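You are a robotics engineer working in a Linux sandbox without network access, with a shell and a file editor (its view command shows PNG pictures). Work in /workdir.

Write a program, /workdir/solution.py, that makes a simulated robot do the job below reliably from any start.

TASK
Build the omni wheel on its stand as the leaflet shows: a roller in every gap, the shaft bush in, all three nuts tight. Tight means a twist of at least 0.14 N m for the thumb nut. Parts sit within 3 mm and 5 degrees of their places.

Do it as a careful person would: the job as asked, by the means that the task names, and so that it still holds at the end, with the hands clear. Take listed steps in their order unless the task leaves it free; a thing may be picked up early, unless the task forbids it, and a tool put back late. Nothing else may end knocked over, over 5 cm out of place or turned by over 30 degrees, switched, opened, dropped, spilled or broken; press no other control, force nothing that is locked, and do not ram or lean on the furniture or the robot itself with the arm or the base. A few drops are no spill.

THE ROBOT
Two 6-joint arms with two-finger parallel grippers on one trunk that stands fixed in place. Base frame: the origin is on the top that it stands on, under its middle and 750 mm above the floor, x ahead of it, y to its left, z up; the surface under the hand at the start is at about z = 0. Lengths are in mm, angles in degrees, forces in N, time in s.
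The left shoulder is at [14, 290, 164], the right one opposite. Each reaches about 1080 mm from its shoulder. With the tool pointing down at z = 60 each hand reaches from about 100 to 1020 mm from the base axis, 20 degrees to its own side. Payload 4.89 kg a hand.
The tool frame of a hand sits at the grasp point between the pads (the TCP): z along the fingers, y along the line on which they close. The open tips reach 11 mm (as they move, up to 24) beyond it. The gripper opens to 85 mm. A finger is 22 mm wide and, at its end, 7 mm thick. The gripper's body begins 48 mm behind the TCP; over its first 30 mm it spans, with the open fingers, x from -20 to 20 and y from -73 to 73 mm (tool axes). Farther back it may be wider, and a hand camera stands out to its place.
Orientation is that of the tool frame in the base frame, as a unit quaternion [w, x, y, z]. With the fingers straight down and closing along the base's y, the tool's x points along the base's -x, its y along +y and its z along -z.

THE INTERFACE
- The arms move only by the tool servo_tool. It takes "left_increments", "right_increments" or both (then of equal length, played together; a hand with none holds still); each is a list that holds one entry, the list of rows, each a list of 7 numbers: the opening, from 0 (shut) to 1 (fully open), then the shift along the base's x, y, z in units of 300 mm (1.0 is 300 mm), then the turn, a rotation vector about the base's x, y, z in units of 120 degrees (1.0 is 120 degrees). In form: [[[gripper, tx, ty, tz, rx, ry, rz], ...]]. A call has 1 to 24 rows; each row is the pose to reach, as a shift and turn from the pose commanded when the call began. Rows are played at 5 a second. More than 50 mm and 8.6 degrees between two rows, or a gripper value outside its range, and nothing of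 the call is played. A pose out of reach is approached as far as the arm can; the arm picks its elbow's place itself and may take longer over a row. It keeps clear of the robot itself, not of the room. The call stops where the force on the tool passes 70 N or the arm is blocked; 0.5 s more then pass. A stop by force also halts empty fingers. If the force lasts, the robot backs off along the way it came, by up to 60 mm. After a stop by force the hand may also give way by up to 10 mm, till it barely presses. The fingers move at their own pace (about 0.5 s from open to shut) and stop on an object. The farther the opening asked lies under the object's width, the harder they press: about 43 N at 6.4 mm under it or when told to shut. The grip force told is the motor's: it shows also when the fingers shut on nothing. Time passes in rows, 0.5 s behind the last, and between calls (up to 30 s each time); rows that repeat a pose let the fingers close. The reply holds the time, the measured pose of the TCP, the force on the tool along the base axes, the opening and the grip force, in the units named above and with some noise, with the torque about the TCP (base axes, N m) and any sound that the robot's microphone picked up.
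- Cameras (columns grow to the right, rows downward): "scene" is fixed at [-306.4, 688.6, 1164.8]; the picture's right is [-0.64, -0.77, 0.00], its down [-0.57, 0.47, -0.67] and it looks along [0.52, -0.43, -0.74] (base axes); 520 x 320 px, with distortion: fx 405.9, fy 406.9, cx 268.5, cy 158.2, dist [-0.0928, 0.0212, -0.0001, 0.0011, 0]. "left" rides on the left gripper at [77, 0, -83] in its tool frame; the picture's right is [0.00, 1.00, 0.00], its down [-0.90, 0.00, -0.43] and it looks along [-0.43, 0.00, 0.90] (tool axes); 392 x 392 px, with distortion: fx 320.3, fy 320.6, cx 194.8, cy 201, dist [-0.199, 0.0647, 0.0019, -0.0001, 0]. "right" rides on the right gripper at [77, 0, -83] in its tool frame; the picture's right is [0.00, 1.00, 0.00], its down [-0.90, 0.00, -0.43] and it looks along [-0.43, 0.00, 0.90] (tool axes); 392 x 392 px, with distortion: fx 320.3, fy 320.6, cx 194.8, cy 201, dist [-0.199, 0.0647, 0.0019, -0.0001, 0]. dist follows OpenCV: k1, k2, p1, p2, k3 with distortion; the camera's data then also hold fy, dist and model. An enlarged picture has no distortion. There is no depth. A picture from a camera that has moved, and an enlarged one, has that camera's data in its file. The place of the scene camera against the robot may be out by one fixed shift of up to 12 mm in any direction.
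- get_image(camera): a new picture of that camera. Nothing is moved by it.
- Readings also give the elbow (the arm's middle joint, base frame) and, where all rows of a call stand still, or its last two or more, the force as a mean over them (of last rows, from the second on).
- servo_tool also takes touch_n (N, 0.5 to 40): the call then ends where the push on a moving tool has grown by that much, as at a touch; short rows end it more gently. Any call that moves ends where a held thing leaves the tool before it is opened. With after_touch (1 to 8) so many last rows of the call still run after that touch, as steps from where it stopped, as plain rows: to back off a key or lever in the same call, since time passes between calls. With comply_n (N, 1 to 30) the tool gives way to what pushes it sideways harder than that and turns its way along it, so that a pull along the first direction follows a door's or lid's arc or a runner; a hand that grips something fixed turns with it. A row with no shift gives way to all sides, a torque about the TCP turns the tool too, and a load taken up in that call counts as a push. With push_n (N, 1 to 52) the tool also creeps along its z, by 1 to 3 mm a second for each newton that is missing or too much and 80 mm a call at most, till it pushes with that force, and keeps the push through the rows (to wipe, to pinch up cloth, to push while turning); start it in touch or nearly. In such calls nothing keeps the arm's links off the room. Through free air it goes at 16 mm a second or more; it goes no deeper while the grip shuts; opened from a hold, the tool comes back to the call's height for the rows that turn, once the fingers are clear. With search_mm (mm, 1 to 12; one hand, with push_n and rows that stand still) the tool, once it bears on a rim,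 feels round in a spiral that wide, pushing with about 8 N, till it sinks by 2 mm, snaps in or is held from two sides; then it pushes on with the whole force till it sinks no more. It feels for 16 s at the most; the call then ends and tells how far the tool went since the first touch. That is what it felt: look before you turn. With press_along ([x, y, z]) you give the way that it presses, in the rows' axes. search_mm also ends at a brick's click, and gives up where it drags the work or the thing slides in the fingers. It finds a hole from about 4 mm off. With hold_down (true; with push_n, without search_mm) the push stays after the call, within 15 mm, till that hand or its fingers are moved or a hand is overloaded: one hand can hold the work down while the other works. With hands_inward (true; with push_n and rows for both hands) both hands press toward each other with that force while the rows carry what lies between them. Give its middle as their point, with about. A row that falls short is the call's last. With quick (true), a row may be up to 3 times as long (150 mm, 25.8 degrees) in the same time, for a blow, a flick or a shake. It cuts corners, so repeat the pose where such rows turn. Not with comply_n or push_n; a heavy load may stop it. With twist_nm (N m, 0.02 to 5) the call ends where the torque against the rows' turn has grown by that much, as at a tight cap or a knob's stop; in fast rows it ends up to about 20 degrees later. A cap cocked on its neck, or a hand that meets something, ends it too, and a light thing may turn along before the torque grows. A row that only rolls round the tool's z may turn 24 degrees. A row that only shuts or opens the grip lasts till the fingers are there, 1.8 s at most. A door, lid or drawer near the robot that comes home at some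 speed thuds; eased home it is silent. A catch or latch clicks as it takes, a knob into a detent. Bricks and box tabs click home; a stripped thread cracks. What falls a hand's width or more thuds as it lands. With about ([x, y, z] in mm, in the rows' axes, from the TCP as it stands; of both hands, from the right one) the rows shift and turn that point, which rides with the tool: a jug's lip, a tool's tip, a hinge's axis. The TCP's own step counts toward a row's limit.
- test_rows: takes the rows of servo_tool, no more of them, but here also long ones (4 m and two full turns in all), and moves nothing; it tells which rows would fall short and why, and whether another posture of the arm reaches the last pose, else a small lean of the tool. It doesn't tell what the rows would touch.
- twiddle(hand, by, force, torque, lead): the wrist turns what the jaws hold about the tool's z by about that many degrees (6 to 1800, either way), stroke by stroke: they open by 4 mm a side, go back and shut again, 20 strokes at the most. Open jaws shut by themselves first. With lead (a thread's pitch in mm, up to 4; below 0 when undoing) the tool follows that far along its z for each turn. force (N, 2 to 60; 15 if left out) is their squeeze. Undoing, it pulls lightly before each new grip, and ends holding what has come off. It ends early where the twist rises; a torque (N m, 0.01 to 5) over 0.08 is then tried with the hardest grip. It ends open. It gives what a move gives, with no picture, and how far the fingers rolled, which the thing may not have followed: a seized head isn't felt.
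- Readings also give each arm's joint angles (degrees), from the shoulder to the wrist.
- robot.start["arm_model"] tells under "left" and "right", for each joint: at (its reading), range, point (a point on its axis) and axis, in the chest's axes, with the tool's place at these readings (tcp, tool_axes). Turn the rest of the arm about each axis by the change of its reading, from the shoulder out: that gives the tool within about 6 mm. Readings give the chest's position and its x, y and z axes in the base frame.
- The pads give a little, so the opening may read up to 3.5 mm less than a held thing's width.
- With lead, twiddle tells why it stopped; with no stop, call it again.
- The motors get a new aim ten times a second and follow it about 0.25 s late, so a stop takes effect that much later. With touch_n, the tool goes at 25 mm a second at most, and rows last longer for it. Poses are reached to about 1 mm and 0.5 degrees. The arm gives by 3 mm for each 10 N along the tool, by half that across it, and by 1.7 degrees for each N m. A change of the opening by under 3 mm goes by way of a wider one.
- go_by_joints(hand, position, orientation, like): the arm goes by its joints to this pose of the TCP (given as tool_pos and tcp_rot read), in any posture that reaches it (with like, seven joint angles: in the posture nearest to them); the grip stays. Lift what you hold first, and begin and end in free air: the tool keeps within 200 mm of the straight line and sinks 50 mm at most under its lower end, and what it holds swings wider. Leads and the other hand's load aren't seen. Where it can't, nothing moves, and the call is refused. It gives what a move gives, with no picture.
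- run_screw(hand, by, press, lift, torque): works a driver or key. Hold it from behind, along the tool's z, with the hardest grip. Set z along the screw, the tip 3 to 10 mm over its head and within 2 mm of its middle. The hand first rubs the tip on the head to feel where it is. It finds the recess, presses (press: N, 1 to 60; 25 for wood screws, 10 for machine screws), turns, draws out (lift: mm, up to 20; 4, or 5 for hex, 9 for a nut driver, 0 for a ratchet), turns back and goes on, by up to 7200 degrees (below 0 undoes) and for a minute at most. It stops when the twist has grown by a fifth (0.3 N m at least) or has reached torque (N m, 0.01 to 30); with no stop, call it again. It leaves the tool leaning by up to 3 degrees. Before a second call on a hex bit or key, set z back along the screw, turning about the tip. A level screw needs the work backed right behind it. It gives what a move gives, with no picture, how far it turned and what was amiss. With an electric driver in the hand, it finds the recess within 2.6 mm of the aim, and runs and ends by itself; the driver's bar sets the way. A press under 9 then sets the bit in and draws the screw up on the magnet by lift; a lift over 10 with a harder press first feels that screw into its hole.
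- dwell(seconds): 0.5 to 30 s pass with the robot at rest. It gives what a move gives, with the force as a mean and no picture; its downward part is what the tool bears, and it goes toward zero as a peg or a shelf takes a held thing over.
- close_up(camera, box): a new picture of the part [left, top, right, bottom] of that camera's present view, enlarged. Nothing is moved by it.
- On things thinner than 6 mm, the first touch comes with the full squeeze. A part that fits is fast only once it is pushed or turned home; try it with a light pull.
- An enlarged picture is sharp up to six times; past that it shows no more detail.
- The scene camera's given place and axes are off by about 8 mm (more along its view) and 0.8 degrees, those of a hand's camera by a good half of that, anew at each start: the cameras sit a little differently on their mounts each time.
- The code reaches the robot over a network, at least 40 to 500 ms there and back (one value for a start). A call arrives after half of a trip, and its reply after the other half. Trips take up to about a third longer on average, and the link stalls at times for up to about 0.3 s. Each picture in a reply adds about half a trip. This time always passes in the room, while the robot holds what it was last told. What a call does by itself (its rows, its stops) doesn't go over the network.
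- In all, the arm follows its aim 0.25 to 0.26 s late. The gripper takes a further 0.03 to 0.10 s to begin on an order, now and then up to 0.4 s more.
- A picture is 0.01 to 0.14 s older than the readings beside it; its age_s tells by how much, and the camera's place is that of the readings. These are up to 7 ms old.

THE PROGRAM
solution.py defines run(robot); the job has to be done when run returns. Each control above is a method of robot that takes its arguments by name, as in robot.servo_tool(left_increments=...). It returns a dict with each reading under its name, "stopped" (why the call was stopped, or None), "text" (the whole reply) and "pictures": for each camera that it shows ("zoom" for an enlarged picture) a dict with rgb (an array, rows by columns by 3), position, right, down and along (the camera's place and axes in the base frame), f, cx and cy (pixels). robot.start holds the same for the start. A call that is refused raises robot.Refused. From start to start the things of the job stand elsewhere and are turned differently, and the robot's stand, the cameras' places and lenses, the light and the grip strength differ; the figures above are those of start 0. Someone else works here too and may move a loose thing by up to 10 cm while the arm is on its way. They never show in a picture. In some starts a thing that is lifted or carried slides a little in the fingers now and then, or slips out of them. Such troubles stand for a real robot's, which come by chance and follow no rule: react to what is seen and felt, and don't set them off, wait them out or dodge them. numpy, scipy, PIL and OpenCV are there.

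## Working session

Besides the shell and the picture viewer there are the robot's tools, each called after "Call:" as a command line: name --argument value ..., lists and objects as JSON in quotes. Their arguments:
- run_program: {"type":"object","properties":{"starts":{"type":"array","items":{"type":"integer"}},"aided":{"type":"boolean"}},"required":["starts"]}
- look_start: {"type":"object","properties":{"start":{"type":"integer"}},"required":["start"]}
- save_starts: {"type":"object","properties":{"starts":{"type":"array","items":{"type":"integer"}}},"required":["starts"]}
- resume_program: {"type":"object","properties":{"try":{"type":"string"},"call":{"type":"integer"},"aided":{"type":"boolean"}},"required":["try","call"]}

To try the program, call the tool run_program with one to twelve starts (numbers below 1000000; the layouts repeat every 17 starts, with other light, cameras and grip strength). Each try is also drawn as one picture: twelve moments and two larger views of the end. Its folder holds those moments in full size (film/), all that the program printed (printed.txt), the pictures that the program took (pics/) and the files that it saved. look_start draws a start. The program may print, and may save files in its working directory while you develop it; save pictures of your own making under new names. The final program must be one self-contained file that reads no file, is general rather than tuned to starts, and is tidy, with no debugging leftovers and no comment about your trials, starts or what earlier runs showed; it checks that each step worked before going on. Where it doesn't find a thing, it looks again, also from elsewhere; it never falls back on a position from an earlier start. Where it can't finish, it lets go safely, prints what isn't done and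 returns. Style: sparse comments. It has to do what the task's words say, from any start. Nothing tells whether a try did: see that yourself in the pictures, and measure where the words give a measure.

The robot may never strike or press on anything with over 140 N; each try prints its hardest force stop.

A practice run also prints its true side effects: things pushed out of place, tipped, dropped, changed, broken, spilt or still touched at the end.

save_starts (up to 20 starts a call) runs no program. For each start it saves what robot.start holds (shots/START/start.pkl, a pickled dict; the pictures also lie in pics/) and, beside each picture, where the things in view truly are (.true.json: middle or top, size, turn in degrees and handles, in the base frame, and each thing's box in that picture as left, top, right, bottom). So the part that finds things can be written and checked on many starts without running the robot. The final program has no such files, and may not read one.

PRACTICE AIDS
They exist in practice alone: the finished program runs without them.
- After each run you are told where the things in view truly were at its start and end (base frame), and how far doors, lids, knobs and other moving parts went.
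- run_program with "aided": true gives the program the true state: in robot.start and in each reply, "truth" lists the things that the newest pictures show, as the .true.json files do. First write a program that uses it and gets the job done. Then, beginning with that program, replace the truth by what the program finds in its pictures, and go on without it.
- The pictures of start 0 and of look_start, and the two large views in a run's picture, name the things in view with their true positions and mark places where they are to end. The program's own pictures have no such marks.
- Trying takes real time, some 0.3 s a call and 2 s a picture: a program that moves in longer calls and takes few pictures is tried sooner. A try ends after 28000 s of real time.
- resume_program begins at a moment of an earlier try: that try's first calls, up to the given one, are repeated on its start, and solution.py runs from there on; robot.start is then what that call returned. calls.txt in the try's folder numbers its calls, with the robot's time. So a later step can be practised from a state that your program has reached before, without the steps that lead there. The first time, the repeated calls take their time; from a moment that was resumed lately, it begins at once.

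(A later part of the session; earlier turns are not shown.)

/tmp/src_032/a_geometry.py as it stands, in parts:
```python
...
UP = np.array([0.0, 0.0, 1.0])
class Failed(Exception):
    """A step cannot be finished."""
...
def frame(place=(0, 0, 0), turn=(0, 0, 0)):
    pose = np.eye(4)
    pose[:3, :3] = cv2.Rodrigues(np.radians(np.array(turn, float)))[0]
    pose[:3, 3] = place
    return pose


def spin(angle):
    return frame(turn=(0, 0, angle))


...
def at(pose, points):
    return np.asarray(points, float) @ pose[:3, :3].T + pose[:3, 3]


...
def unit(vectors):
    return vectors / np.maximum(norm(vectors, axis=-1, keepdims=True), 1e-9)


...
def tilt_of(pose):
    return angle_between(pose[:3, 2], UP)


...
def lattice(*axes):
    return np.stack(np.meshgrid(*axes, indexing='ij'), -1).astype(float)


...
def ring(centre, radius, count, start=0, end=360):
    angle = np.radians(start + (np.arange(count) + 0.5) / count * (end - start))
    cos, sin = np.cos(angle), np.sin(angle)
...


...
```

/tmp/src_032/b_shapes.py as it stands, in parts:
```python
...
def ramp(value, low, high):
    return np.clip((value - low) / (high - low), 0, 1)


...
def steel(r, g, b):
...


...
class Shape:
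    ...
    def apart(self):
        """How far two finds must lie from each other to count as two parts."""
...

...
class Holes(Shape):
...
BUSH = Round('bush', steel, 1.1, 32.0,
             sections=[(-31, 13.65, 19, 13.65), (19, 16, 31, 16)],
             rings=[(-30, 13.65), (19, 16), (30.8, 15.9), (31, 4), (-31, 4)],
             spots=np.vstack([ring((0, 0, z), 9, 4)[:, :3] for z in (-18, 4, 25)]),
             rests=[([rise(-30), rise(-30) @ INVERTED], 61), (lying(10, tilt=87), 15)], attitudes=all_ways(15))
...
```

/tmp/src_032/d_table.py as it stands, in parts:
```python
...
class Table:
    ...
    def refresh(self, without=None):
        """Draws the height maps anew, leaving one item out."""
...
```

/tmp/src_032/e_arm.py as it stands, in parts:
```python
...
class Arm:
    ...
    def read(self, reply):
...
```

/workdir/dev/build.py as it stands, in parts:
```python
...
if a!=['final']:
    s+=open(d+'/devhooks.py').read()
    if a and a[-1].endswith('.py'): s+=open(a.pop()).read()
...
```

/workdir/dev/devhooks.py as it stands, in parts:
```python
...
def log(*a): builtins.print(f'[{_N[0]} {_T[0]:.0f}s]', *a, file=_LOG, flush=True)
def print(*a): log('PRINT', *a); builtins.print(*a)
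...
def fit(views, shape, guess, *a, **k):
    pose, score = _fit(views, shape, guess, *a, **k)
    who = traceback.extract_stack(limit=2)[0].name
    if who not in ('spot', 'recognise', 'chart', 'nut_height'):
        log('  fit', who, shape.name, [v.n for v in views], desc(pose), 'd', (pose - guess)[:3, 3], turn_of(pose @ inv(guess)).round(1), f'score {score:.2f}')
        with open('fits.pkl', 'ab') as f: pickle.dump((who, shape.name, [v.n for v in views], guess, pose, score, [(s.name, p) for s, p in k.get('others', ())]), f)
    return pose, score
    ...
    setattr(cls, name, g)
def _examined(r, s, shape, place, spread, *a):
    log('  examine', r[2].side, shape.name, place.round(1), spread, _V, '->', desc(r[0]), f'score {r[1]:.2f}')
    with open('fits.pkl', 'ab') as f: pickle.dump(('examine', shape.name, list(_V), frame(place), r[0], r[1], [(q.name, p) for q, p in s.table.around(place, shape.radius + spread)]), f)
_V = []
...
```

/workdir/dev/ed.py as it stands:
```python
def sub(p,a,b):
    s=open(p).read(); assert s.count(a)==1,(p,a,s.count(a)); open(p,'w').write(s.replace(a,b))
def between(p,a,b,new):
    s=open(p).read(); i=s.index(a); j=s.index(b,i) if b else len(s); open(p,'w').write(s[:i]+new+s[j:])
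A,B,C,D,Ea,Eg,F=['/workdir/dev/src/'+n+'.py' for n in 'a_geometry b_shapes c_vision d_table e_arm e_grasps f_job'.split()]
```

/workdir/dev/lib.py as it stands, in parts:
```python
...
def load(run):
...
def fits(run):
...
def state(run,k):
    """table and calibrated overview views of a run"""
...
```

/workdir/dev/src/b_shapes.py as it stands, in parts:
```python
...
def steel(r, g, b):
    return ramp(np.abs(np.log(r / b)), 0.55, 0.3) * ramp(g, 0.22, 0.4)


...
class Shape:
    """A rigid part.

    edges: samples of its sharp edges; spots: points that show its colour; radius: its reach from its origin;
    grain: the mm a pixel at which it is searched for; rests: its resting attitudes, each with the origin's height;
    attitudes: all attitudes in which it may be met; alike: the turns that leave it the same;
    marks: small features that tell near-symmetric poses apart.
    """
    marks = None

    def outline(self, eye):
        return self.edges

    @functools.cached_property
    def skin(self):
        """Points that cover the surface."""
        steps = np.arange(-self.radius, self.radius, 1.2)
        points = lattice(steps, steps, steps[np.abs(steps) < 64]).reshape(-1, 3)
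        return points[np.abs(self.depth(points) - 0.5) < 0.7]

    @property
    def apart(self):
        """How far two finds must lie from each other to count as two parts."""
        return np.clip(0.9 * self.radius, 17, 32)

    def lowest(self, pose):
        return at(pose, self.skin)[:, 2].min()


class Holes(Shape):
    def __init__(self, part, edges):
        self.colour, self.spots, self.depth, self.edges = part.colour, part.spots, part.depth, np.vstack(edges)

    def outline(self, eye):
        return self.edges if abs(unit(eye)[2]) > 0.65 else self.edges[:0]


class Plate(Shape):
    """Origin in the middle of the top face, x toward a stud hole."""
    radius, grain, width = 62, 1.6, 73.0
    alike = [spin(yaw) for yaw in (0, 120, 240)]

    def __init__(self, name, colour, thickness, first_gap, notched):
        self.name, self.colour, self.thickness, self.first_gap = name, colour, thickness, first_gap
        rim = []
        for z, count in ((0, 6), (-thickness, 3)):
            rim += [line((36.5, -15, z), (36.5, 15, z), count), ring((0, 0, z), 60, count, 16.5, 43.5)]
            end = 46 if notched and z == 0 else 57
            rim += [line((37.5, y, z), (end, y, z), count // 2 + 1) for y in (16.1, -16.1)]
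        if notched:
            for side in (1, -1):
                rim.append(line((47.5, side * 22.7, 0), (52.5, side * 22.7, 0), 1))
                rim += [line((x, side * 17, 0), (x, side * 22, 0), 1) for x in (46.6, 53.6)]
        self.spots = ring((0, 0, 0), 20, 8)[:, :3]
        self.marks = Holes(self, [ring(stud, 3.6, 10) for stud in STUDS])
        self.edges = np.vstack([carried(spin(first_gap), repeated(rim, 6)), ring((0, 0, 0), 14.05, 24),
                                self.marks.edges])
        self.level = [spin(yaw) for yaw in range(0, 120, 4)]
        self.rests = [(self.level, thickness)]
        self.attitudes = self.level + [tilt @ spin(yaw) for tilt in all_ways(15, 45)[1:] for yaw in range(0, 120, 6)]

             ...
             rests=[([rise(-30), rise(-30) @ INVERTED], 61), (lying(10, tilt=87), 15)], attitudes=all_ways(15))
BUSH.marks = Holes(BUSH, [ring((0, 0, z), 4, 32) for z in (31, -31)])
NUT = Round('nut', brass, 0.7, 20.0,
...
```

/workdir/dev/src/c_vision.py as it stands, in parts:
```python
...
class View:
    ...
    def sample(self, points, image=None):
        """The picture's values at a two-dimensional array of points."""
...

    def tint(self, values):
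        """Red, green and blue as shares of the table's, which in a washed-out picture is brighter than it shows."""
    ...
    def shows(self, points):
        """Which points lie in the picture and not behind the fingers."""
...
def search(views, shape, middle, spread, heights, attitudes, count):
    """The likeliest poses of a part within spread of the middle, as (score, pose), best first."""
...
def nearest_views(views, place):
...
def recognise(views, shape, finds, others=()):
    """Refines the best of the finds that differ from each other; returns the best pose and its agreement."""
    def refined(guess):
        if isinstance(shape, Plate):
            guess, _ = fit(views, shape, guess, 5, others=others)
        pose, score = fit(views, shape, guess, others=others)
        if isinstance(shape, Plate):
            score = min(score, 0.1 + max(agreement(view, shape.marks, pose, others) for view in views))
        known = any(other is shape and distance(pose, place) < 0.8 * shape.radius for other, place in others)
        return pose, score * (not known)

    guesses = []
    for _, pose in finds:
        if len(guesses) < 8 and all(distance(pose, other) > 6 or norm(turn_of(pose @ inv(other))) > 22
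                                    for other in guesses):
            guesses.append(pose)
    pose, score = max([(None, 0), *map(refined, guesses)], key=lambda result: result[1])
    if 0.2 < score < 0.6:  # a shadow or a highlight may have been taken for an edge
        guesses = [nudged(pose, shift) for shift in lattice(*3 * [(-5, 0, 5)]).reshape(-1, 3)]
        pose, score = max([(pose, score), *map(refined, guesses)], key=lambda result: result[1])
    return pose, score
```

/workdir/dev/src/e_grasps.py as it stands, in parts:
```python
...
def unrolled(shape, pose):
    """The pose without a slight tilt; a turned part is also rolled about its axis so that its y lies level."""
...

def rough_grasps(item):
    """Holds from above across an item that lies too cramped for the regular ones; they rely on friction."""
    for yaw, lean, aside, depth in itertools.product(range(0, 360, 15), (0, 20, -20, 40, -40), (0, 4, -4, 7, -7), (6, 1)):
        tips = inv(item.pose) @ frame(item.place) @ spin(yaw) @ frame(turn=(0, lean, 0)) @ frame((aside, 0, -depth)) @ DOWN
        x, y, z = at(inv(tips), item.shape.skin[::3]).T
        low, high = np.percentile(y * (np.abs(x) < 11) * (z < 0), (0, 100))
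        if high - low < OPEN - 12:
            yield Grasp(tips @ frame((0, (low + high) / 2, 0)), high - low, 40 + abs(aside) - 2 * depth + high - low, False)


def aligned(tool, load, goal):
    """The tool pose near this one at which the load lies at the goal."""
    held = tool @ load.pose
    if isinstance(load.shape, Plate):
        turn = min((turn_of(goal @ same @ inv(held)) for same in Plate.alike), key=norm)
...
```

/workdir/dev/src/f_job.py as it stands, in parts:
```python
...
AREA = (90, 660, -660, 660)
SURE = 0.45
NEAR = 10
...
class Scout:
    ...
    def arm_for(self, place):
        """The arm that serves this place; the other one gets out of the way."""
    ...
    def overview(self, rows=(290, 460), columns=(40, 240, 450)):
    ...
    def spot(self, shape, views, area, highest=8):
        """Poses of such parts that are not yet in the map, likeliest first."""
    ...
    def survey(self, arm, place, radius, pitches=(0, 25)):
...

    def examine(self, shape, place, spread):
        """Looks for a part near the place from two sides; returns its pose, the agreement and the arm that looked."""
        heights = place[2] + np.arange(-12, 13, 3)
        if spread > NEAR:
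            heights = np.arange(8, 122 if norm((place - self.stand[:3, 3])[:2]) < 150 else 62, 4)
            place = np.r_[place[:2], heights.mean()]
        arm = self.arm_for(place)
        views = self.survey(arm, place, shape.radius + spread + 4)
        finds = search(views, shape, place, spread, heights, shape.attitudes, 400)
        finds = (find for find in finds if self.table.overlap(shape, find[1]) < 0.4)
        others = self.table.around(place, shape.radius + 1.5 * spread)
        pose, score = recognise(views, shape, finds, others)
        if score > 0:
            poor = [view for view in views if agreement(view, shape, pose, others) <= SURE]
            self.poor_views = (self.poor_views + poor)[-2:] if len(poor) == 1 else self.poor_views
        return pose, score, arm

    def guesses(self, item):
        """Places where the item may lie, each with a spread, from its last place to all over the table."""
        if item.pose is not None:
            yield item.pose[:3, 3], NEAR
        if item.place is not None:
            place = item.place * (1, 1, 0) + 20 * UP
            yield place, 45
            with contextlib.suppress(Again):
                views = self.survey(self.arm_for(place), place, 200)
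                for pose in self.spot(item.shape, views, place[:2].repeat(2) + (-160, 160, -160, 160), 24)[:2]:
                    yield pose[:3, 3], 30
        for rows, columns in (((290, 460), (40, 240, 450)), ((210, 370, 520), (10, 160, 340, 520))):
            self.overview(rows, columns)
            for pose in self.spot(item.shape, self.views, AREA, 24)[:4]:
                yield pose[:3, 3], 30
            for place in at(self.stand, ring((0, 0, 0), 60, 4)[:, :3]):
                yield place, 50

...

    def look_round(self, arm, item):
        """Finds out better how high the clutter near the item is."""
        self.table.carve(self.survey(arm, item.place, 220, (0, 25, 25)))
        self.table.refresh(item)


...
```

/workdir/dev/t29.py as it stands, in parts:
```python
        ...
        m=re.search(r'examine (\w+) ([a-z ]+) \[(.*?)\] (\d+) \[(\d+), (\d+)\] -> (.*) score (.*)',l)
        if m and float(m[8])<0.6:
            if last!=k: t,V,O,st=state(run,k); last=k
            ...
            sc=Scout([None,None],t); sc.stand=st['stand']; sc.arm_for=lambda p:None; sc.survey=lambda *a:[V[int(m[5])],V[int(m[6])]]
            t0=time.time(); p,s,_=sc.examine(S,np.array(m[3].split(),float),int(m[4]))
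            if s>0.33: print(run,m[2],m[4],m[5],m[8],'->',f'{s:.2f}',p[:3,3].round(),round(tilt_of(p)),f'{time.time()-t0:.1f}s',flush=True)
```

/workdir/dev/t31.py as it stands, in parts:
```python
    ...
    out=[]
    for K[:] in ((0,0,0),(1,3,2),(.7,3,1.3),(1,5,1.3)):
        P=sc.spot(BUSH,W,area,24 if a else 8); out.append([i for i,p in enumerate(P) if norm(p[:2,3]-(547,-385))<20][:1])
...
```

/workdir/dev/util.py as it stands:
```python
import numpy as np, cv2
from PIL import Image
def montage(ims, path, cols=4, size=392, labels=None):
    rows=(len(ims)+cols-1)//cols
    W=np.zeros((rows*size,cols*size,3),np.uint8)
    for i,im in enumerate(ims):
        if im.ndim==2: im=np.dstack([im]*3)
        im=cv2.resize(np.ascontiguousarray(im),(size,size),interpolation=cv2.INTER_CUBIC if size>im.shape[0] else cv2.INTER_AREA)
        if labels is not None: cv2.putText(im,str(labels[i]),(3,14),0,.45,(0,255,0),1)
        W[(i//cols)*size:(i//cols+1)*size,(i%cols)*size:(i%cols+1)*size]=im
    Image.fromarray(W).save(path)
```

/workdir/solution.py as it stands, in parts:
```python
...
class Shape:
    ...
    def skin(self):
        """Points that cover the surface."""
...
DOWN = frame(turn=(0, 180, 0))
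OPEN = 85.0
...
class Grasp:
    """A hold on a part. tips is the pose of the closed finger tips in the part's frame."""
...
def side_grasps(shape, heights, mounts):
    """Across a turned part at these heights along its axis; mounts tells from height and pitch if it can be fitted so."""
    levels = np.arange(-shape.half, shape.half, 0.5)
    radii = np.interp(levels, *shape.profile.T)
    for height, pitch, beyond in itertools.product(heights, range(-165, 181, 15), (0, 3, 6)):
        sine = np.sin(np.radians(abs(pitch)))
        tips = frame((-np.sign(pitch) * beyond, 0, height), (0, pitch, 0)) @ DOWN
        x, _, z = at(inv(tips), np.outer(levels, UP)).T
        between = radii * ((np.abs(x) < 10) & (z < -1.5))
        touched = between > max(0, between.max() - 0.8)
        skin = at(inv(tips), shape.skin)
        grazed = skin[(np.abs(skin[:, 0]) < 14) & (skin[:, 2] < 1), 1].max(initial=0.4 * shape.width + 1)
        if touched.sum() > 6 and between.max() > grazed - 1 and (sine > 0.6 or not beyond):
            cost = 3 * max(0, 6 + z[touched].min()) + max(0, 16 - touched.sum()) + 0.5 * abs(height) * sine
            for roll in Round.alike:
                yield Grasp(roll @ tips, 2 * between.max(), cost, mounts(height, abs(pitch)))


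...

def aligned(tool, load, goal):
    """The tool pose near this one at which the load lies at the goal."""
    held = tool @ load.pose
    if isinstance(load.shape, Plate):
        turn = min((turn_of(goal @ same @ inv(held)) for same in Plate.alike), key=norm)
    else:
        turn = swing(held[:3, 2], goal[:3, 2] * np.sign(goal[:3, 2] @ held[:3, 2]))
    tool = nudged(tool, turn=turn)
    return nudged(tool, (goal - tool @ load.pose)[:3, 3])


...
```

```bash
cd /workdir/dev; python3 - <<'E'
from ed import *
between(B,'class Holes(Shape):','class Plate','''class Marks(Shape):
    """Telling edges of a part: its holes when seen along its axis, its ends when seen from the side."""

    def __init__(self, part, holes, ends=np.empty((0, 6))):
        self.colour, self.spots, self.depth = part.colour, part.spots, part.depth
        self.holes, self.ends = np.vstack(holes), ends

    def outline(self, eye):
        return self.holes if abs(unit(eye)[2]) > 0.65 else self.ends


''')
sub(B,'self.marks = Holes(','self.marks = Marks(')
sub(B,'self.marks.edges','self.marks.holes')
sub(B,'BUSH.marks = Holes(BUSH, [ring((0, 0, z), 4, 32) for z in (31, -31)])','BUSH.marks = Marks(BUSH, [ring((0, 0, z), 4, 32) for z in (31, -31)], BUSH.edges)')
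sub(B,'marks: small features that tell near-symmetric poses apart.','marks: small features that tell it from look-alikes and from near-symmetric poses.')
sub(C,'''        if isinstance(shape, Plate):
            score = min(''','''        if shape.marks:
            score = min(''')
sub(F,'''    def examine(self, shape, place, spread):
        """Looks for a part near the place from two sides; returns its pose, the agreement and the arm that looked."""
        heights = place[2] + np.arange(-12, 13, 3)
''','''    def examine(self, shape, guess, spread):
        """Looks for a part near the guess from two sides; returns its pose, the agreement and the arm that looked."""
        place, heights = guess[:3, 3], guess[2, 3] + np.arange(-12, 13, 3)
''')
sub(F,'''        finds = search(views, shape, place, spread, heights, shape.attitudes, 400)
''','''        finds = [(1, guess)] + search(views, shape, place, spread, heights, shape.attitudes, 400)
''')
between(F,'''        """Places where the item may lie''','    def look_round','''        """Poses near which the item may lie, each with a spread, from its last place to all over the table."""
        if item.pose is not None:
            yield item.pose, NEAR
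        if item.place is not None:
            place = item.place * (1, 1, 0) + 20 * UP
            yield frame(place), 45
            with contextlib.suppress(Again):
                views = self.survey(self.arm_for(place), place, 200)
                for pose in self.spot(item.shape, views, place[:2].repeat(2) + (-160, 160, -160, 160), 24)[:2]:
                    yield pose, 30
        for rows, columns, count in (((290, 460), (40, 240, 450), 4), ((210, 370, 520), (10, 160, 340, 520), 10)):
            self.overview(rows, columns)
            for pose in self.spot(item.shape, self.views, AREA, 24)[:count]:
                yield pose, 30
            for place in at(self.stand, ring((0, 0, 0), 60, 4)[:, :3]):
                yield frame(place), 50

    def locate(self, item):
        """Measures the item's pose from near; returns the arm that saw it."""
        self.table.refresh(item)
        self.poor_views = []
        for guess, spread in self.guesses(item):
            with contextlib.suppress(Again):
                pose, score, arm = self.examine(item.shape, guess, spread)
                if spread > NEAR and score > 0.3:
                    pose, score, arm = self.examine(item.shape, pose, NEAR)
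                if score > SURE:
                    item.pose, item.place = unrolled(item.shape, pose), pose[:3, 3]
                    self.table.refresh(item)
                    return arm
        raise Failed(f'no {item.shape.name} was found')

''')
sub('devhooks.py','''def _examined(r, s, shape, place, spread, *a):
''','''def _examined(r, s, shape, place, spread, *a):
    place = place[:3, 3]
''')
sub('t29.py',"np.array(m[3].split(),float)","frame(np.array(m[3].split(),float))")
sub('t29.py',"if m and float(m[8])<0.6:","if m and m[2]=='bush':")
sub('t31.py',"((0,0,0),(1,3,2),(.7,3,1.3),(1,5,1.3))","((0,0,0),(.7,3,1.3))")
E
export OMP_NUM_THREADS=1 OPENBLAS_NUM_THREADS=1; (timeout 350 python3 t31.py 0 >/tmp/a1 & timeout 350 python3 t31.py 1 > /tmp/a2; wait); cat /tmp/a1 /tmp/a2; timeout 220 python3 t29.py 032 026_start66 025_start66
```

```text
032_start83 527 [[3], [0]]
032_start83 656 [[3], [5]]
025_start66 0 [[0], [0]]
019_start49 0 [[0], [0]]
032_start83 550 [[2], [10]]
032_start83 0 [[5], [0]]
026_start66 0 [[0], [0]]
018_start32 0 [[1], [1]]
025_start66 bush 10 510 0.61 -> 0.61 [ 548. -386.   16.] 89 1.2s
025_start66 bush 10 531 0.74 -> 0.74 [ 421. -541.   14.] 88 1.2s
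025_start66 bush 10 546 0.75 -> 0.75 [ 421. -540.   15.] 88 1.1s
025_start66 bush 10 561 0.74 -> 0.74 [ 421. -540.   14.] 88 1.1s
025_start66 bush 10 576 0.73 -> 0.73 [ 421. -539.   14.] 88 1.1s
025_start66 bush 10 591 0.73 -> 0.73 [ 422. -538.   14.] 88 1.1s
025_start66 bush 10 606 0.75 -> 0.75 [ 421. -538.   15.] 88 1.1s
025_start66 bush 10 621 0.73 -> 0.74 [ 421. -538.   14.] 88 1.2s
025_start66 bush 10 636 0.74 -> 0.74 [ 421. -538.   14.] 88 1.2s
025_start66 bush 10 651 0.73 -> 0.73 [ 421. -538.   14.] 88 1.2s
025_start66 bush 10 666 0.75 -> 0.75 [ 421. -538.   14.] 88 1.1s
026_start66 bush 10 526 0.64 -> 0.64 [ 548. -386.   16.] 88 1.1s
026_start66 bush 10 547 0.72 -> 0.72 [ 421. -541.   14.] 88 1.1s
026_start66 bush 10 568 0.67 -> 0.67 [ 421. -561.   30.] 0 1.0s
032_start69 bush 10 588 0.66 -> 0.66 [ 524. -485.   31.] 0 1.3s
032_start81 bush 10 543 0.63 -> 0.63 [ 258. -417.   40.] 0 1.1s
032_start82 bush 10 528 0.65 -> 0.65 [ 540. -362.   30.] 0 1.2s
032_start83 bush 10 510 0.40 -> 0.40 [ 361. -450.   27.] 79 2.8s
032_start83 bush 10 522 0.29 -> 0.33 [ 366. -441.   12.] 69 2.6s
032_start83 bush 30 540 0.37 -> 0.37 [ 453. -431.   19.] 92 3.2s
032_start83 bush 30 582 0.46 -> 0.39 [527. 153.  52.] 86 3.2s
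032_start83 bush 30 597 0.35 -> 0.36 [ 394. -457.   28.] 90 3.2s
032_start83 bush 10 603 0.35 -> 0.37 [ 394. -459.   32.] 91 2.8s
032_start83 bush 30 609 0.37 -> 0.68 [ 547. -385.   15.] 87 3.0s
032_start83 bush 10 615 0.31 -> 0.43 [ 547. -382.   10.] 87 2.7s
032_start83 bush 50 627 0.34 -> 0.36 [376. -53.  78.] 91 5.5s
032_start83 bush 30 717 0.37 -> 0.42 [ 361. -211.   23.] 90 2.7s
032_start83 bush 30 729 0.33 -> 0.38 [ 368. -452.    7.] 93 3.1s
032_start84 bush 10 544 0.70 -> 0.71 [ 251. -399.   39.] 0 1.0s
032_start85 bush 10 522 0.72 -> 0.72 [ 257. -321.   39.] 0 1.0s
032_start86 bush 10 574 0.65 -> 0.65 [ 525. -484.   31.] 0 1.0s
032_start87 bush 10 621 0.74 -> 0.74 [ 442. -437.   30.] 0 1.0s
032_start87 bush 45 637 0.67 -> 0.67 [ 437. -437.   31.] 0 1.9s
032_start87 bush 10 643 0.74 -> 0.74 [ 438. -437.   31.] 0 1.1s
032_start88 bush 10 661 0.75 -> 0.75 [ 244. -203.   39.] 0 1.0s
032_start89 bush 10 510 0.79 -> 0.79 [ 437. -522.   30.] 0 1.1s
032_start90 bush 10 630 0.80 -> 0.80 [ 237. -276.   39.] 0 1.1s
032_start91 bush 10 574 0.80 -> 0.80 [ 218. -269.   39.] 0 1.0s
```

```bash
cd /workdir/dev; cat > t32.py <<'E'
from lib import *
import sys
for d in sorted(glob.glob('../runs/03[12]_start*')):
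    run=d.split('/')[-1]
    F=[f for f in fits(run) if f[1]=='bush' and f[5]>0.6]
    if not F: continue
    t,V,O,st=state(run,1); out=[]
    def c(vs,p,S=BUSH):
        r,g,b=np.hstack([v.tint(v.sample(at(p,S.spots)[None]))[:,0][:,v.shows(at(p,S.spots))] for v in vs]); return f"{np.percentile(np.log(r/b),(10,50,90))} {np.percentile(g,(10,50))}"
    W=lattice([300,320],[-250,-300,-350,-400],[8]).reshape(-1,3); v=nearest_views(O,W[0])[0]; r,g,b=v.tint(v.sample(W[None]))[:,0]
    print(run[4:],'ov',c(nearest_views(O,F[0][4][:,3]),F[0][4]),'ex',c([V[n] for n in F[0][2]],F[0][4]),'wood %.2f'%np.median(np.log(r/b)))
E
python3 t32.py
```

```text
start62 ov [-0.05 -0.03  0.01] [0.53 0.72] ex [-0.04 -0.01  0.01] [0.45 0.56] wood 0.31
start63 ov [-0.07 -0.06  0.33] [0.49 0.8 ] ex [-0.06 -0.05  0.08] [0.6  0.92] wood 0.33
start68 ov [-0.06 -0.05  0.28] [0.42 0.84] ex [-0.06 -0.05  0.17] [0.63 0.9 ] wood 0.09
start70 ov [-0.04 -0.02  0.02] [0.68 0.86] ex [-0.03 -0.01  0.02] [0.64 0.84] wood 0.33
start71 ov [-0.04 -0.03  0.22] [0.46 0.76] ex [-0.03 -0.02  0.06] [0.64 0.71] wood 0.31
start75 ov [-0.07 -0.04 -0.01] [0.67 0.74] ex [-0.07 -0.04 -0.01] [0.56 0.58] wood 0.32
start76 ov [-0.05 -0.03  0.12] [0.54 0.79] ex [-0.04  0.05  0.2 ] [0.46 0.65] wood 0.29
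start77 ov [-0.07 -0.03  0.19] [0.48 0.65] ex [-0.04 -0.02  0.01] [0.56 0.58] wood 0.32
start78 ov [-0.09 -0.06  0.03] [0.63 0.9 ] ex [-0.08 -0.07 -0.  ] [0.73 0.84] wood 0.32
start79 ov [-0.05 -0.03  0.01] [0.48 0.72] ex [-0.04 -0.03  0.  ] [0.51 0.61] wood 0.31
start80 ov [-0.04 -0.03  0.3 ] [0.51 0.77] ex [-0.04 -0.03  0.1 ] [0.53 0.83] wood 0.32
start69 ov [0.   0.01 0.13] [0.51 0.77] ex [-0.04  0.    0.04] [0.58 0.79] wood 0.34
start81 ov [-0.02 -0.01  0.23] [0.51 0.88] ex [-0.02 -0.01  0.27] [0.49 1.  ] wood 0.33
start82 ov [-0.07 -0.03  0.04] [0.53 0.69] ex [-0.03  0.    0.04] [0.55 0.6 ] wood 0.30
start84 ov [-0.16 -0.11  0.24] [0.5  0.79] ex [-0.14 -0.12  0.27] [0.47 0.84] wood 0.31
start85 ov [-0.06 -0.05  0.28] [0.45 0.85] ex [-0.05 -0.05  0.19] [0.64 0.98] wood 0.17
start86 ov [-0.03 -0.02  0.1 ] [0.54 0.82] ex [-0.02 -0.    0.06] [0.62 0.68] wood 0.32
start87 ov [-0.05 -0.02  0.05] [0.62 0.81] ex [-0.04 -0.02  0.03] [0.69 0.8 ] wood 0.33
start88 ov [-0.1  -0.07  0.18] [0.47 0.68] ex [-0.08 -0.06  0.06] [0.56 0.6 ] wood 0.32
start89 ov [-0.06 -0.04  0.04] [0.57 0.9 ] ex [-0.05 -0.04 -0.  ] [0.74 0.93] wood 0.32
start90 ov [-0.05 -0.03  0.18] [0.54 0.86] ex [-0.05 -0.04 -0.  ] [0.56 0.71] wood 0.31
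start91 ov [-0.07 -0.06  0.17] [0.56 0.79] ex [-0.06 -0.05  0.  ] [0.65 0.69] wood 0.32
```

```bash
cd /workdir/dev; python3 - <<'E'
from ed import *
sub(B,'return ramp(np.abs(np.log(r / b)), 0.55, 0.3) * ramp(g, 0.22, 0.4)','return ramp(np.abs(np.log(r / b) + 0.08), 0.4, 0.27) * ramp(g, 0.22, 0.4)')
E
cat > t32.py <<'E'
from lib import *
R=[]
for d in sorted(glob.glob('../runs/0[123]*_start*')):
    run=d.split('/')[-1]
    try: F=[f for f in fits(run) if f[1]=='bush' and f[5]>0.55]
    except Exception: continue
    if not F: continue
    V=load(run)
    for f in F:
        for n in f[2]:
            v=V[n]; sp=at(f[4],BUSH.spots); sp=sp[v.shows(sp)]
            if len(sp): R.append((round(float(steel(*v.tint(v.sample(sp[None]))).mean()),2),run,n,f[0],round(tilt_of(f[4])),round(f[4][2,3])))
R=sorted(set(R)); print(len(R)); [print(r) for r in R[:10]]; print([r for r in R if 80<r[4]<100 and 19<r[5]<45][:6])
E
export OMP_NUM_THREADS=1 OPENBLAS_NUM_THREADS=1; (timeout 550 python3 t32.py > /tmp/a3 &  (timeout 280 python3 t31.py 0 >/tmp/a1 ; timeout 280 python3 t31.py 1 > /tmp/a2); wait); cat /tmp/a3 /tmp/a1 /tmp/a2
```

```text
489
(0.7, '026_start67', 528, 'examine', 1, 39)
(0.72, '019_start47', 529, 'examine', 1, 40)
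(0.76, '026_start66', 561, 'measure_load', 0, 54)
(0.76, '032_start84', 547, 'examine', 0, 39)
(0.77, '032_start81', 546, 'examine', 0, 40)
(0.79, '019_start50', 504, 'examine', 1, 40)
(0.79, '025_start40', 637, 'measure_load', 12, 132)
(0.8, '025_start40', 637, 'measure_load', 13, 134)
(0.81, '025_start40', 637, 'measure_load', 13, 134)
(0.82, '025_start63', 577, 'examine', 1, 39)
[(0.84, '025_start66', 524, 'measure_load', 89, 38), (0.84, '026_start66', 540, 'measure_load', 90, 38), (1.0, '019_start49', 553, 'examine', 88, 23), (1.0, '019_start49', 556, 'examine', 88, 23), (1.0, '019_start49', 560, 'pick', 87, 23), (1.0, '025_start63', 615, 'examine', 87, 23)]
032_start83 527 [[0], [0]]
032_start83 656 [[1], [4]]
025_start66 0 [[0], [0]]
019_start49 0 [[0], [0]]
032_start83 550 [[1], [6]]
032_start83 0 [[1], [0]]
026_start66 0 [[0], [0]]
018_start32 0 [[0], [0]]
```

```bash
cd /workdir/dev; cat build.py; cat x9.py | head -40; export OMP_NUM_THREADS=1; python3 t29.py 032_start83; ls ../runs/032_start90
```

```text
"""build.py [final] | [RUN STEP] [extra.py]"""
import sys,glob,base64,zlib,pickle,os
d=os.path.dirname(os.path.abspath(__file__)); a=sys.argv[1:]
s=''.join(open(f).read() for f in sorted(glob.glob(d+'/src/*.py')))
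if a!=['final']:
    s+=open(d+'/devhooks.py').read()
    if a and a[-1].endswith('.py'): s+=open(a.pop()).read()
    if a:
        z=open(f'{d}/../runs/{a[0]}/state{a[1]}.z','rb').read(); s+=f'\n_BLOB = {base64.b64encode(z)!r}\n'; print('resume at call',pickle.loads(zlib.decompress(z))['n'])
compile(s,'solution.py','exec'); open(d+'/../solution.py','w').write(s); print(len(s.splitlines()),'lines')
def _exp(job):
    _restore(job, _BLOB)
    arm = job.arms[1]; job.arms[0].park()
    def follow(s, poses, stopped):
        end = poses[-1]
        if "row's line" in stopped:
            t = unit((end - s.aim)[:3, 3]); end = nudged(end, t * (t @ (s.pose - end)[:3, 3]))
        elif stopped: log('RESET', stopped[:200]); end = s.pose
        s.aim = end
    T = tool_pose((380, 0, 190), 0)
    arm.reach(T); arm.grip(30)
    Arm.follow = follow
    out = []
    def rec(tag): out.append((tag, _T[0], (arm.pose - arm.aim)[:3, 3]))
    for k in range(40):
        arm.move(rise(-4) @ T); rec('a')
        arm.move(rise(-12) @ T, pace=3, touch_n=6); rec('b')
        arm.move(T, pace=14); rec('c')
    for k in range(120):
        arm.play([rise(-1.5 * (k % 2)) @ T]); rec('one')
    for k in range(40):
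        arm.play([arm.aim]); rec('still')
    for k in range(120):
        arm.play([rise(-0.3 * (k % 2)) @ T]); rec('tiny')
    for k in range(60):
        arm.move(rise(-4 * (k % 2)) @ T, pace=1, touch_n=6); rec('slow')
    pickle.dump(out, open('err.pkl', 'wb'))
Job.build = _exp
032_start83 bush 30 582 0.46 -> 0.39 [527. 153.  52.] 86 4.2s
032_start83 bush 30 609 0.37 -> 0.68 [ 547. -385.   15.] 87 3.1s
032_start83 bush 10 615 0.31 -> 0.43 [ 547. -382.   10.] 87 3.0s
032_start83 bush 50 627 0.34 -> 0.36 [376. -53.  78.] 91 6.4s
calls.txt
film
film.png
fits.pkl
log.txt
pics
printed.txt
solution.py
state1.z
state10.z
state11.z
state12.z
state13.z
state14.z
state15.z
state16.z
state17.z
state18.z
state2.z
state3.z
state4.z
state5.z
state6.z
state7.z
state8.z
state9.z
views.pkl
```

```bash
cd /workdir/dev; python3 - <<'E'
from ed import *
sub(C,'''    if 0.2 < score < 0.6:  # a shadow or a highlight may have been taken for an edge
''','''    least = 0.2
    while least < score < 0.6:  # a shadow or a highlight may have been taken for an edge
        least = score + 0.02
''')
E
cat > xr.py <<'E'
_restore0 = _restore
def _restore(job, blob):
    _restore0(job, blob)
    for a in job.arms: a.read(job.robot.start); a.aim = a.pose; a.opening = min(85, a.width); a.load = None
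E
python3 build.py 032_start90 18 xr.py
```

```text
resume at call 658
1793 lines
```

Call:
resume_program --try "032_start90" --call 675

```text
start 90: the program ran to its end; ended at 1656 s after 480 calls; force stops 0; side effects: none; picture: runs/033_start90/film.png
truly, at the start (base frame, mm): roller carrier middle [264.0, 429.0, 16.0], turned -97.0 degrees; rubber roller middle [450.0, -150.0, 22.0], turned -90.0 degrees; rubber roller middle [450.0, -202.0, 22.0], turned -90.0 degrees; rubber roller middle [450.0, -254.0, 22.0], turned -90.0 degrees; rubber roller middle [450.0, -306.0, 22.0], turned -90.0 degrees; rubber roller middle [450.0, -358.0, 22.0], turned -90.0 degrees; rubber roller middle [450.0, -410.0, 22.0], turned -90.0 degrees; carrier cover middle [435.0, 379.0, 13.0], turned -97.0 degrees; roller carrier middle [205.0, 202.0, 16.0], turned -32.0 degrees; rubber roller middle [365.0, -150.0, 22.0], turned -90.0 degrees; rubber roller middle [365.0, -202.0, 22.0], turned -90.0 degrees; rubber roller middle [365.0, -254.0, 22.0], turned -90.0 degrees; rubber roller middle [365.0, -306.0, 22.0], turned -90.0 degrees; rubber roller middle [365.0, -358.0, 22.0], turned -90.0 degrees; rubber roller middle [365.0, -410.0, 22.0], turned -90.0 degrees; carrier cover middle [437.0, 223.0, 13.0], turned -57.0 degrees
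truly, at the end (base frame, mm): roller carrier middle [330.0, -1.0, 42.0], turned -91.0 degrees; rubber roller middle [329.0, -50.0, 47.0], turned -91.0 degrees; rubber roller middle [330.0, 49.0, 47.0], turned -91.0 degrees; rubber roller middle [280.0, -1.0, 73.0], turned 0.0 degrees; rubber roller middle [287.0, -25.0, 47.0], turned 29.0 degrees; rubber roller middle [287.0, 25.0, 47.0], turned -31.0 degrees; carrier cover middle [330.0, -1.0, 55.0], turned 149.0 degrees; roller carrier middle [330.0, -1.0, 68.0], turned -91.0 degrees; rubber roller middle [306.0, 42.0, 73.0], turned -61.0 degrees; rubber roller middle [354.0, -45.0, 73.0], turned -61.0 degrees; rubber roller middle [380.0, -2.0, 73.0], turned -1.0 degrees; rubber roller middle [305.0, -44.0, 73.0], turned 59.0 degrees; rubber roller middle [355.0, 42.0, 73.0], turned 59.0 degrees; carrier cover middle [330.0, -1.0, 81.0], turned -91.0 degrees; shaft bush middle [330.0, 0.0, 67.0], turned 36.0 degrees; thumb nut middle [315.0, -25.0, 93.0], turned 121.0 degrees
nut: it slipped out; trying again
nut: it slipped out; trying again
The wheel is built.
```

```bash
cd /workdir/runs; grep -v "stroke\|torque grew\|nut height" 033_start90/log.txt | cut -c1-150 | sed -n 1,24p;  grep "plan\|PRINT\|STEP" 033_start90/log.txt | cut -c1-150 | tail -16
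```

```text
[658 0s] === STEP 18 nut real 409
[664 887s]   fit refined nut [661, 664] [ 539.06 -217.99    8.2 ] tilt 3.1 ax -142 yaw -0.2 d [1.51 0.7  0.65] [-0.2 -4.  -0.1] score 0.00
[664 887s]   examine right nut [ 537.5 -218.7    7.5] 10 [661, 664] -> [ 539.06 -217.99    8.2 ] tilt 3.1 ax -142 yaw -0.2 score 0.00
[672 900s]   fit refined nut [668, 672] [ 536.84 -220.11   21.57] tilt 6.6 ax 146 yaw 0.2 d [-0.71 -1.42  1.57] [-3.7 -5.4  0. ] score 0.00
[672 900s]   fit refined nut [668, 672] [ 524.74 -263.98    8.81] tilt 79.0 ax -91 yaw -91.6 d [ 0.69 -0.99 -3.19] [-11.    0.2  -0.7] score 0.52
[672 900s]   fit refined nut [668, 672] [ 524.35 -265.55   10.99] tilt 42.6 ax -117 yaw -113.6 d [ 0.3  -1.87 -1.01] [-11.2   3.   -2.9] score 0.42
[672 900s]   fit refined nut [668, 672] [ 523.63 -266.11    9.69] tilt 33.8 ax -9 yaw -29.4 d [ 0.28 -2.42 -2.31] [-10.    1.3   6.9] score 0.38
[672 900s]   fit refined nut [668, 672] [ 527.8  -265.22    4.19] tilt 118.7 ax 85 yaw -87.3 d [ 0.95 -2.24 -3.81] [-10.7  -3.4  -8.3] score 0.38
[672 900s]   fit refined nut [668, 672] [ 525.4  -262.85    6.98] tilt 71.8 ax 108 yaw 113.9 d [-0.05  0.13 -5.02] [-0.4  1.8 -5.2] score 0.32
[672 900s]   fit refined nut [668, 672] [ 522.11 -264.23   12.98] tilt 64.4 ax 93 yaw 89.5 d [-1.23 -1.25  0.98] [-10.4  -1.7   2.4] score 0.38
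[672 900s]   fit refined nut [668, 672] [ 524.84 -266.02   13.48] tilt 164.0 ax -45 yaw 179.5 d [ 0.79 -2.33 -2.52] [-10.6   6.4  -3.3] score 0.44
[672 900s]   examine right nut [ 537.5 -218.7   20. ] 45 [668, 672] -> [ 536.84 -220.11   21.57] tilt 6.6 ax 146 yaw 0.2 score 0.00
[678 906s]   spot nut [675, 678] [[482.0, -218.0, 15.0], [514.0, -279.0, 31.0]]
[684 912s]   fit refined nut [681, 684] [ 481.91 -217.18   14.82] tilt 1.2 ax -160 yaw -0.3 d [-0.42  0.67  0.07] [-4.2 -2.  -0.3] score 0.81
[684 912s]   fit refined nut [681, 684] [ 481.93 -217.19   14.81] tilt 1.3 ax -161 yaw -120.3 d [-0.5  -1.54  2.81] [-15.1   7.8  -0.5] score 0.82
[684 912s]   fit refined nut [681, 684] [ 481.81 -217.13   14.75] tilt 0.8 ax -114 yaw -59.9 d [ 0.78 -2.89  6.75] [-14.9  -9.3  -0. ] score 0.81
[684 912s]   fit refined nut [681, 684] [ 481.94 -217.18   14.79] tilt 1.3 ax -164 yaw 179.7 d [-2.59  0.56 -1.21] [ 0.4 16.8 -0.2] score 0.82
[684 912s]   fit refined nut [681, 684] [ 481.93 -217.2    14.84] tilt 1.2 ax -168 yaw 120.0 d [-1.19  1.94 -1.16] [15.8  7.9  0.2] score 0.81
[684 912s]   fit refined nut [681, 684] [ 481.1  -217.15   15.07] tilt 5.6 ax -8 yaw 0.3 d [ 0.77 -0.81  7.07] [  0.9 -12.4   0.1] score 0.74
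[684 912s]   fit refined nut [681, 684] [ 482.75 -217.05   14.67] tilt 7.6 ax -170 yaw -151.0 d [-2.48 -1.4  -1.33] [-16.2  23.9  -1.9] score 0.75
[684 912s]   fit refined nut [681, 684] [ 481.38 -218.12   16.59] tilt 159.7 ax 62 yaw -118.6 d [-0.35 -1.77  4.59] [ 2.1 -1.   1.4] score 0.44
[684 912s]   examine right nut [ 482.3 -217.8   14.8] 30 [681, 684] -> [ 481.93 -217.19   14.81] tilt 1.3 ax -161 yaw -120.3 score 0.82
[690 918s]   fit refined nut [687, 690] [ 481.63 -216.91   15.19] tilt 1.4 ax -159 yaw -120.2 d [-0.3   0.27  0.38] [ 0.1 -0.1  0.1] score 0.82
[690 918s]   fit refined nut [687, 690] [ 481.53 -216.88   15.22] tilt 1.1 ax -131 yaw 0.5 d [-0.2  -0.19  0.42] [ 0.8 -0.7  0.5] score 0.82
[690 918s]   plan NONE
[700 926s]   plan REST [ 280.  -220.    17.5] tilt 0.0 ax 0 yaw 0.0 pick [ 0. -0. -0.] put [ 0. -0. 11.] [-2.77  2.89 17.83]
[722 951s]   plan seat pick [ 0. -0. 17.] put [ 0. -0. 45.] [ 0.    0.   22.82]
[810 1108s] === STEP 19 nut real 712
[817 1112s]   plan seat pick [ -0. -16.  43.] put [ 0. -0. 45.] [ 0.    0.   22.82]
[914 1288s] === STEP 20 nut real 1024
[922 1300s]   plan REST [ 420.  -500.    12.1] tilt 90.0 ax -14 yaw -13.8 pick [ 0. -0. -1.] put [  0.  -0. -14.] [-20.82   0.    -1.  ]
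[930 1317s] PRINT nut: it slipped out; trying again
[944 1336s]   plan REST [ 420.  -500.    12.1] tilt 90.0 ax -14 yaw -13.8 pick [ 0. -0. -2.] put [  0.  -0. -14.] [-20.82   0.    -1.  ]
[952 1354s] PRINT nut: it slipped out; trying again
[966 1372s]   plan REST [ 420.  -500.    12.1] tilt 90.0 ax -14 yaw -13.8 pick [15. -1. -2.] put [  0.  -0. -14.] [-17.21  -4.61   1.5 ]
[988 1405s]   plan REST [ 420.  -500.     9.5] tilt 0.0 ax 0 yaw 0.0 pick [ 11.  44. -15.] put [ 32. -32.  45.] [-16.84   0.    15.84]
[1010 1432s]   plan seat pick [  0.  -0. -40.] put [ 0. -0. 45.] [ 0.   -0.   22.82]
[1094 1583s] === STEP 21 nut real 1395
[1115 1617s] === STEP 21 nut real 1448
[1136 1652s] PRINT The wheel is built.
```

```bash
cd /workdir/dev; sed -i "s/('spot', 'recognise', 'chart', 'nut_height')/('spot', 'refined', 'chart', 'nut_height')/" devhooks.py; grep -v "fit refined" ../runs/033_start90/log.txt | awk '/STEP 20/,/1405s/' | cut -c1-210; cd ../runs; grep -h "slipped" 03[12]*/printed.txt | sort | uniq -c; grep -c slipped 03[12]*/printed.txt | tr '\n' ' ' | sed 's/printed.txt//g; s/_start/:/g'
```

```text
[914 1288s] === STEP 20 nut real 1024
[921 1300s]   examine right nut [ 526.3 -267.9    4.8] 10 [917, 921] -> [ 524.12 -266.74   11.43] tilt 87.7 ax -1 yaw -2.6 score 0.77
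[922 1300s]   plan REST [ 420.  -500.    12.1] tilt 90.0 ax -14 yaw -13.8 pick [ 0. -0. -1.] put [  0.  -0. -14.] [-20.82   0.    -1.  ]
[925 1311s]   fit pick nut [925] [ 524.25 -266.14   11.36] tilt 88.2 ax -1 yaw -1.5 d [ 0.13  0.61 -0.07] [-0.  -1.8 -0.3] score 0.84
[929 1316s]   grip 11.0 -> 19.3 [ 523.55 -265.46   32.79] err [0.27 0.58 0.58] F [-1.   0.   1.6]
[930 1317s]       < servo_tool {} stopped in row 4 (right hand): the held thing left the tool; the commanded pose is now the measured one | STOP [523.4, -266.6, 52.1] [0.3, -0.1, -0.3] 10.5
[930 1317s] PRINT nut: it slipped out; trying again
[936 1322s]   examine right nut [ 524.  -266.8   20. ] 45 [933, 936] -> [ 523.71 -265.11   10.57] tilt 88.6 ax -2 yaw -30.3 score 0.76
[943 1336s]   examine right nut [ 523.7 -265.1   10.6] 10 [939, 943] -> [ 523.36 -265.36   11.31] tilt 87.9 ax -2 yaw -19.5 score 0.83
[944 1336s]   plan REST [ 420.  -500.    12.1] tilt 90.0 ax -14 yaw -13.8 pick [ 0. -0. -2.] put [  0.  -0. -14.] [-20.82   0.    -1.  ]
[947 1347s]   fit pick nut [947] [ 523.58 -264.66   11.25] tilt 88.2 ax -2 yaw -2.3 d [ 0.21  0.7  -0.06] [-0.1 -1.8 -0.3] score 0.85
[951 1352s]   grip 11.0 -> 19.1 [ 523.15 -264.86   32.69] err [ 0.45 -0.19  0.6 ] F [-0.3 -0.7  2.6]
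[952 1354s]       < servo_tool {} stopped in row 4 (right hand): the held thing left the tool; the commanded pose is now the measured one | STOP [522.6, -265.1, 48.4] [-0.9, -0.5, -0.9] 8.1
[952 1354s] PRINT nut: it slipped out; trying again
[958 1358s]   examine right nut [ 523.1 -264.5   20. ] 45 [955, 958] -> [ 523.92 -261.35    9.46] tilt 86.4 ax -3 yaw -4.8 score 0.66
[965 1372s]   examine right nut [ 523.9 -261.4    9.5] 10 [961, 965] -> [ 522.93 -261.84   11.66] tilt 87.9 ax -2 yaw -17.4 score 0.83
[966 1372s]   plan REST [ 420.  -500.    12.1] tilt 90.0 ax -14 yaw -13.8 pick [15. -1. -2.] put [  0.  -0. -14.] [-17.21  -4.61   1.5 ]
[969 1384s]   fit pick nut [969] [ 523.01 -261.69   11.59] tilt 88.3 ax -2 yaw -1.9 d [ 0.08  0.15 -0.07] [-0.1 -1.7  0.2] score 0.83
[973 1389s]   grip 11.0 -> 19.3 [ 525.05 -267.36   28.79] err [ 0.57 -0.8   0.01] F [ 0.6 -0.4 -0.3]
[977 1394s]   fit measure_load nut [977] [ 418.88 -499.48   32.26] tilt 90.0 ax -14 yaw -104.0 d [0.16 0.58 0.01] [-0. -0. -0.] score 0.78
[979 1398s]       < servo_tool {'touch_n': 2} stopped in row 7 (right hand): the force on the tool changed by as much as was asked; the commanded pose now l | STOP [421.4, -502.5, 30.2] [0.1, -0.3, -0.2] 19.3
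[980 1399s]   grip 31.3 -> 31.0 [ 421.55 -502.06   29.79] err [-0.28 -0.07 -0.1 ] F [-0.1 -0.2  0.2]
[987 1405s]   examine right nut [ 420.  -500.    12.1] 10 [984, 987] -> [ 420.24 -503.77    8.94] tilt 88.1 ax -15 yaw -12.8 score 0.85
      1 blue carrier: it slipped out; trying again
      1 bush: it slipped out; trying again
      4 grey cover: it slipped out; trying again
      2 nut: it slipped out; trying again
      1 orange carrier: it slipped out; trying again
      2 roller: it slipped out; trying again
031:62/:1 031:63/:2 031:68/:0 031:69/:0 031:70/:0 031:71/:2 031:75/:0 031:76/:0 031:77/:0 031:78/:0 031:79/:0 031:80/:0 032:69/:0 032:81/:0 032:82/:0 032:83/:0 032:84/:0 032:85/:0 032:86/:0 032:87/:2 032:88/:1 032:89/:0 032:90/:3 032:91/:0 
```

```bash
cd /workdir/dev; python3 - <<'E'
from ed import *
sub(Eg,'cost = 3 * max(0, 6 + z[touched].min())','cost = 7 * max(0, 6 + z[touched].min())')
between(Eg,'def rough_grasps','def aligned','''def rough_grasps(item):
    """Holds from above across an item that lies too cramped for the regular ones; they rely on friction."""
    for yaw, lean in itertools.product(range(0, 360, 15), (0, 20, -20, 40, -40)):
        over = inv(item.pose) @ frame(item.place) @ spin(yaw) @ frame(turn=(0, lean, 0))
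        for aside, depth in itertools.product((0, 4, -4, 7, -7), (6, 2)):
            tips = over @ frame((aside, 0, -depth)) @ DOWN
            x, y, z = at(inv(tips), item.shape.skin[::3]).T
            y = y * (np.abs(x) < 11) * (z < 0)
            if np.ptp(y) < OPEN - 12:
                cost = 50 + np.ptp(y) + abs(aside) - 4 * depth
                yield Grasp(tips @ frame((0, (y.min() + y.max()) / 2, 0)), np.ptp(y), cost, False)


''')
E
awk 'length>120{print FILENAME": "FNR": "$0}' src/*.py; cat src/a_geometry.py; python3 build.py final; python3 - <<'E'
import ast,collections,re
s=open('/workdir/solution.py').read(); t=ast.parse(s); c=collections.Counter(re.findall(r'\w+',s))
for n in ast.walk(t):
    if isinstance(n,(ast.FunctionDef,ast.ClassDef)) and c[n.name]<2: print('unused',n.name)
    if isinstance(n,ast.Attribute) and isinstance(n.ctx,ast.Store) and not any(isinstance(m,ast.Attribute) and isinstance(m.ctx,ast.Load) and m.attr==n.attr for m in ast.walk(t)): print('attr',n.attr)
    if isinstance(n,ast.FunctionDef):
        loads={m.id for m in ast.walk(n) if isinstance(m,ast.Name) and isinstance(m.ctx,ast.Load)}
        for v in {m.id for m in ast.walk(n) if isinstance(m,ast.Name) and isinstance(m.ctx,ast.Store)}|{a.arg for a in n.args.args}:
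            if v not in loads and v not in('_','self'): print('local',n.name,v)
    if isinstance(n,ast.Name) and n.id.isupper() and c[n.id]<2: print('const',n.id)
E
```

```text
src/e_grasps.py: 40:     """Across a turned part at these heights along its axis; mounts tells from height and pitch if it can be fitted so."""
src/f_job.py: 39:                     arm.move(rise(max(0, 330 - arm.aim[2, 3])) @ arm.aim, view_pose((x, arm.sign * y - 25, 0), 450, 0, 0))
"""Builds the omni wheel: blue carrier, rollers, grey cover, orange carrier, rollers, white cover, bush, nuts.

Lengths are in mm and angles in degrees; poses are 4 x 4 matrices in the base frame.
"""
import contextlib
import functools
import itertools

import cv2
import numpy as np
from numpy.linalg import inv, norm
from scipy import ndimage
from scipy.spatial.transform import Rotation

UP = np.array([0.0, 0.0, 1.0])


class Failed(Exception):
    """A step cannot be finished."""


    """An attempt went wrong and can be repeated."""


# ---------------------------------------------------------------- geometry

def frame(place=(0, 0, 0), turn=(0, 0, 0)):
    pose = np.eye(4)
    pose[:3, :3] = cv2.Rodrigues(np.radians(np.array(turn, float)))[0]
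    pose[:3, 3] = place
    return pose


def spin(angle):
    return frame(turn=(0, 0, angle))


def rise(height):
    return frame((0, 0, height))


def at(pose, points):
    return np.asarray(points, float) @ pose[:3, :3].T + pose[:3, 3]


def turn_of(pose):
    return Rotation.from_matrix(pose[:3, :3]).as_rotvec(degrees=True)


def unit(vectors):
    return vectors / np.maximum(norm(vectors, axis=-1, keepdims=True), 1e-9)


def angle_between(a, b):
    return np.degrees(np.arctan2(norm(np.cross(a, b)), np.dot(a, b)))


def swing(a, b):
    """The shortest turn that takes direction a to direction b."""
    return unit(np.cross(a, b) + [1e-9, 0, 0]) * angle_between(a, b)


def nudged(pose, shift=(0, 0, 0), turn=(0, 0, 0)):
    """The pose shifted, and turned about its own origin, along the base axes."""
    result = frame(turn=turn) @ pose
    result[:3, 3] = pose[:3, 3] + shift
    return result


def distance(a, b):
    return norm(a[:3, 3] - b[:3, 3])


def tilt_of(pose):
    return angle_between(pose[:3, 2], UP)


def heading_of(vector):
    return np.degrees(np.arctan2(vector[1], vector[0]))


def levelled(pose):
    return frame(pose[:3, 3]) @ spin(heading_of(pose[:3, 0]))


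def wrapped(angle, period=360):
    return (angle + period / 2) % period - period / 2


def lattice(*axes):
    return np.stack(np.meshgrid(*axes, indexing='ij'), -1).astype(float)


def box_depth(points, low, high):
    depth = np.minimum(points - low, high - points)
    return np.minimum(np.minimum(depth[..., 0], depth[..., 1]), depth[..., 2])


def line(a, b, count):
    """Edge samples, each a point and a tangent."""
    along = np.subtract(b, a, dtype=float)
    points = a + np.outer((np.arange(count) + 0.5) / count, along)
    return np.hstack([points, np.tile(unit(along), (count, 1))])


def ring(centre, radius, count, start=0, end=360):
    angle = np.radians(start + (np.arange(count) + 0.5) / count * (end - start))
    cos, sin = np.cos(angle), np.sin(angle)
    return np.hstack([centre + radius * np.stack([cos, sin, 0 * cos], 1), np.stack([-sin, cos, 0 * cos], 1)])


def carried(pose, edges):
    return np.hstack([at(pose, edges[:, :3]), edges[:, 3:] @ pose[:3, :3].T])


def repeated(edges, times):
    edges = np.vstack(edges)
    return np.vstack([carried(spin(360 * k / times), edges) for k in range(times)])


def flanks(meridian, eye, centre=(0, 0, 0)):
    """The two outlines of a surface that is swept by turning a meridian (in the x-z plane) about z."""
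    sight = eye - centre
    half = np.degrees(np.arccos(min(1, meridian[:, 0].mean() / max(norm(sight[:2]), 1e-6))))
    return np.vstack([carried(frame(centre, (0, 0, heading_of(sight) + side * half)), meridian) for side in (1, -1)])


1696 lines
local blue g
local orange g
local neutral g
local wood g
local outline eye
attr torque
```

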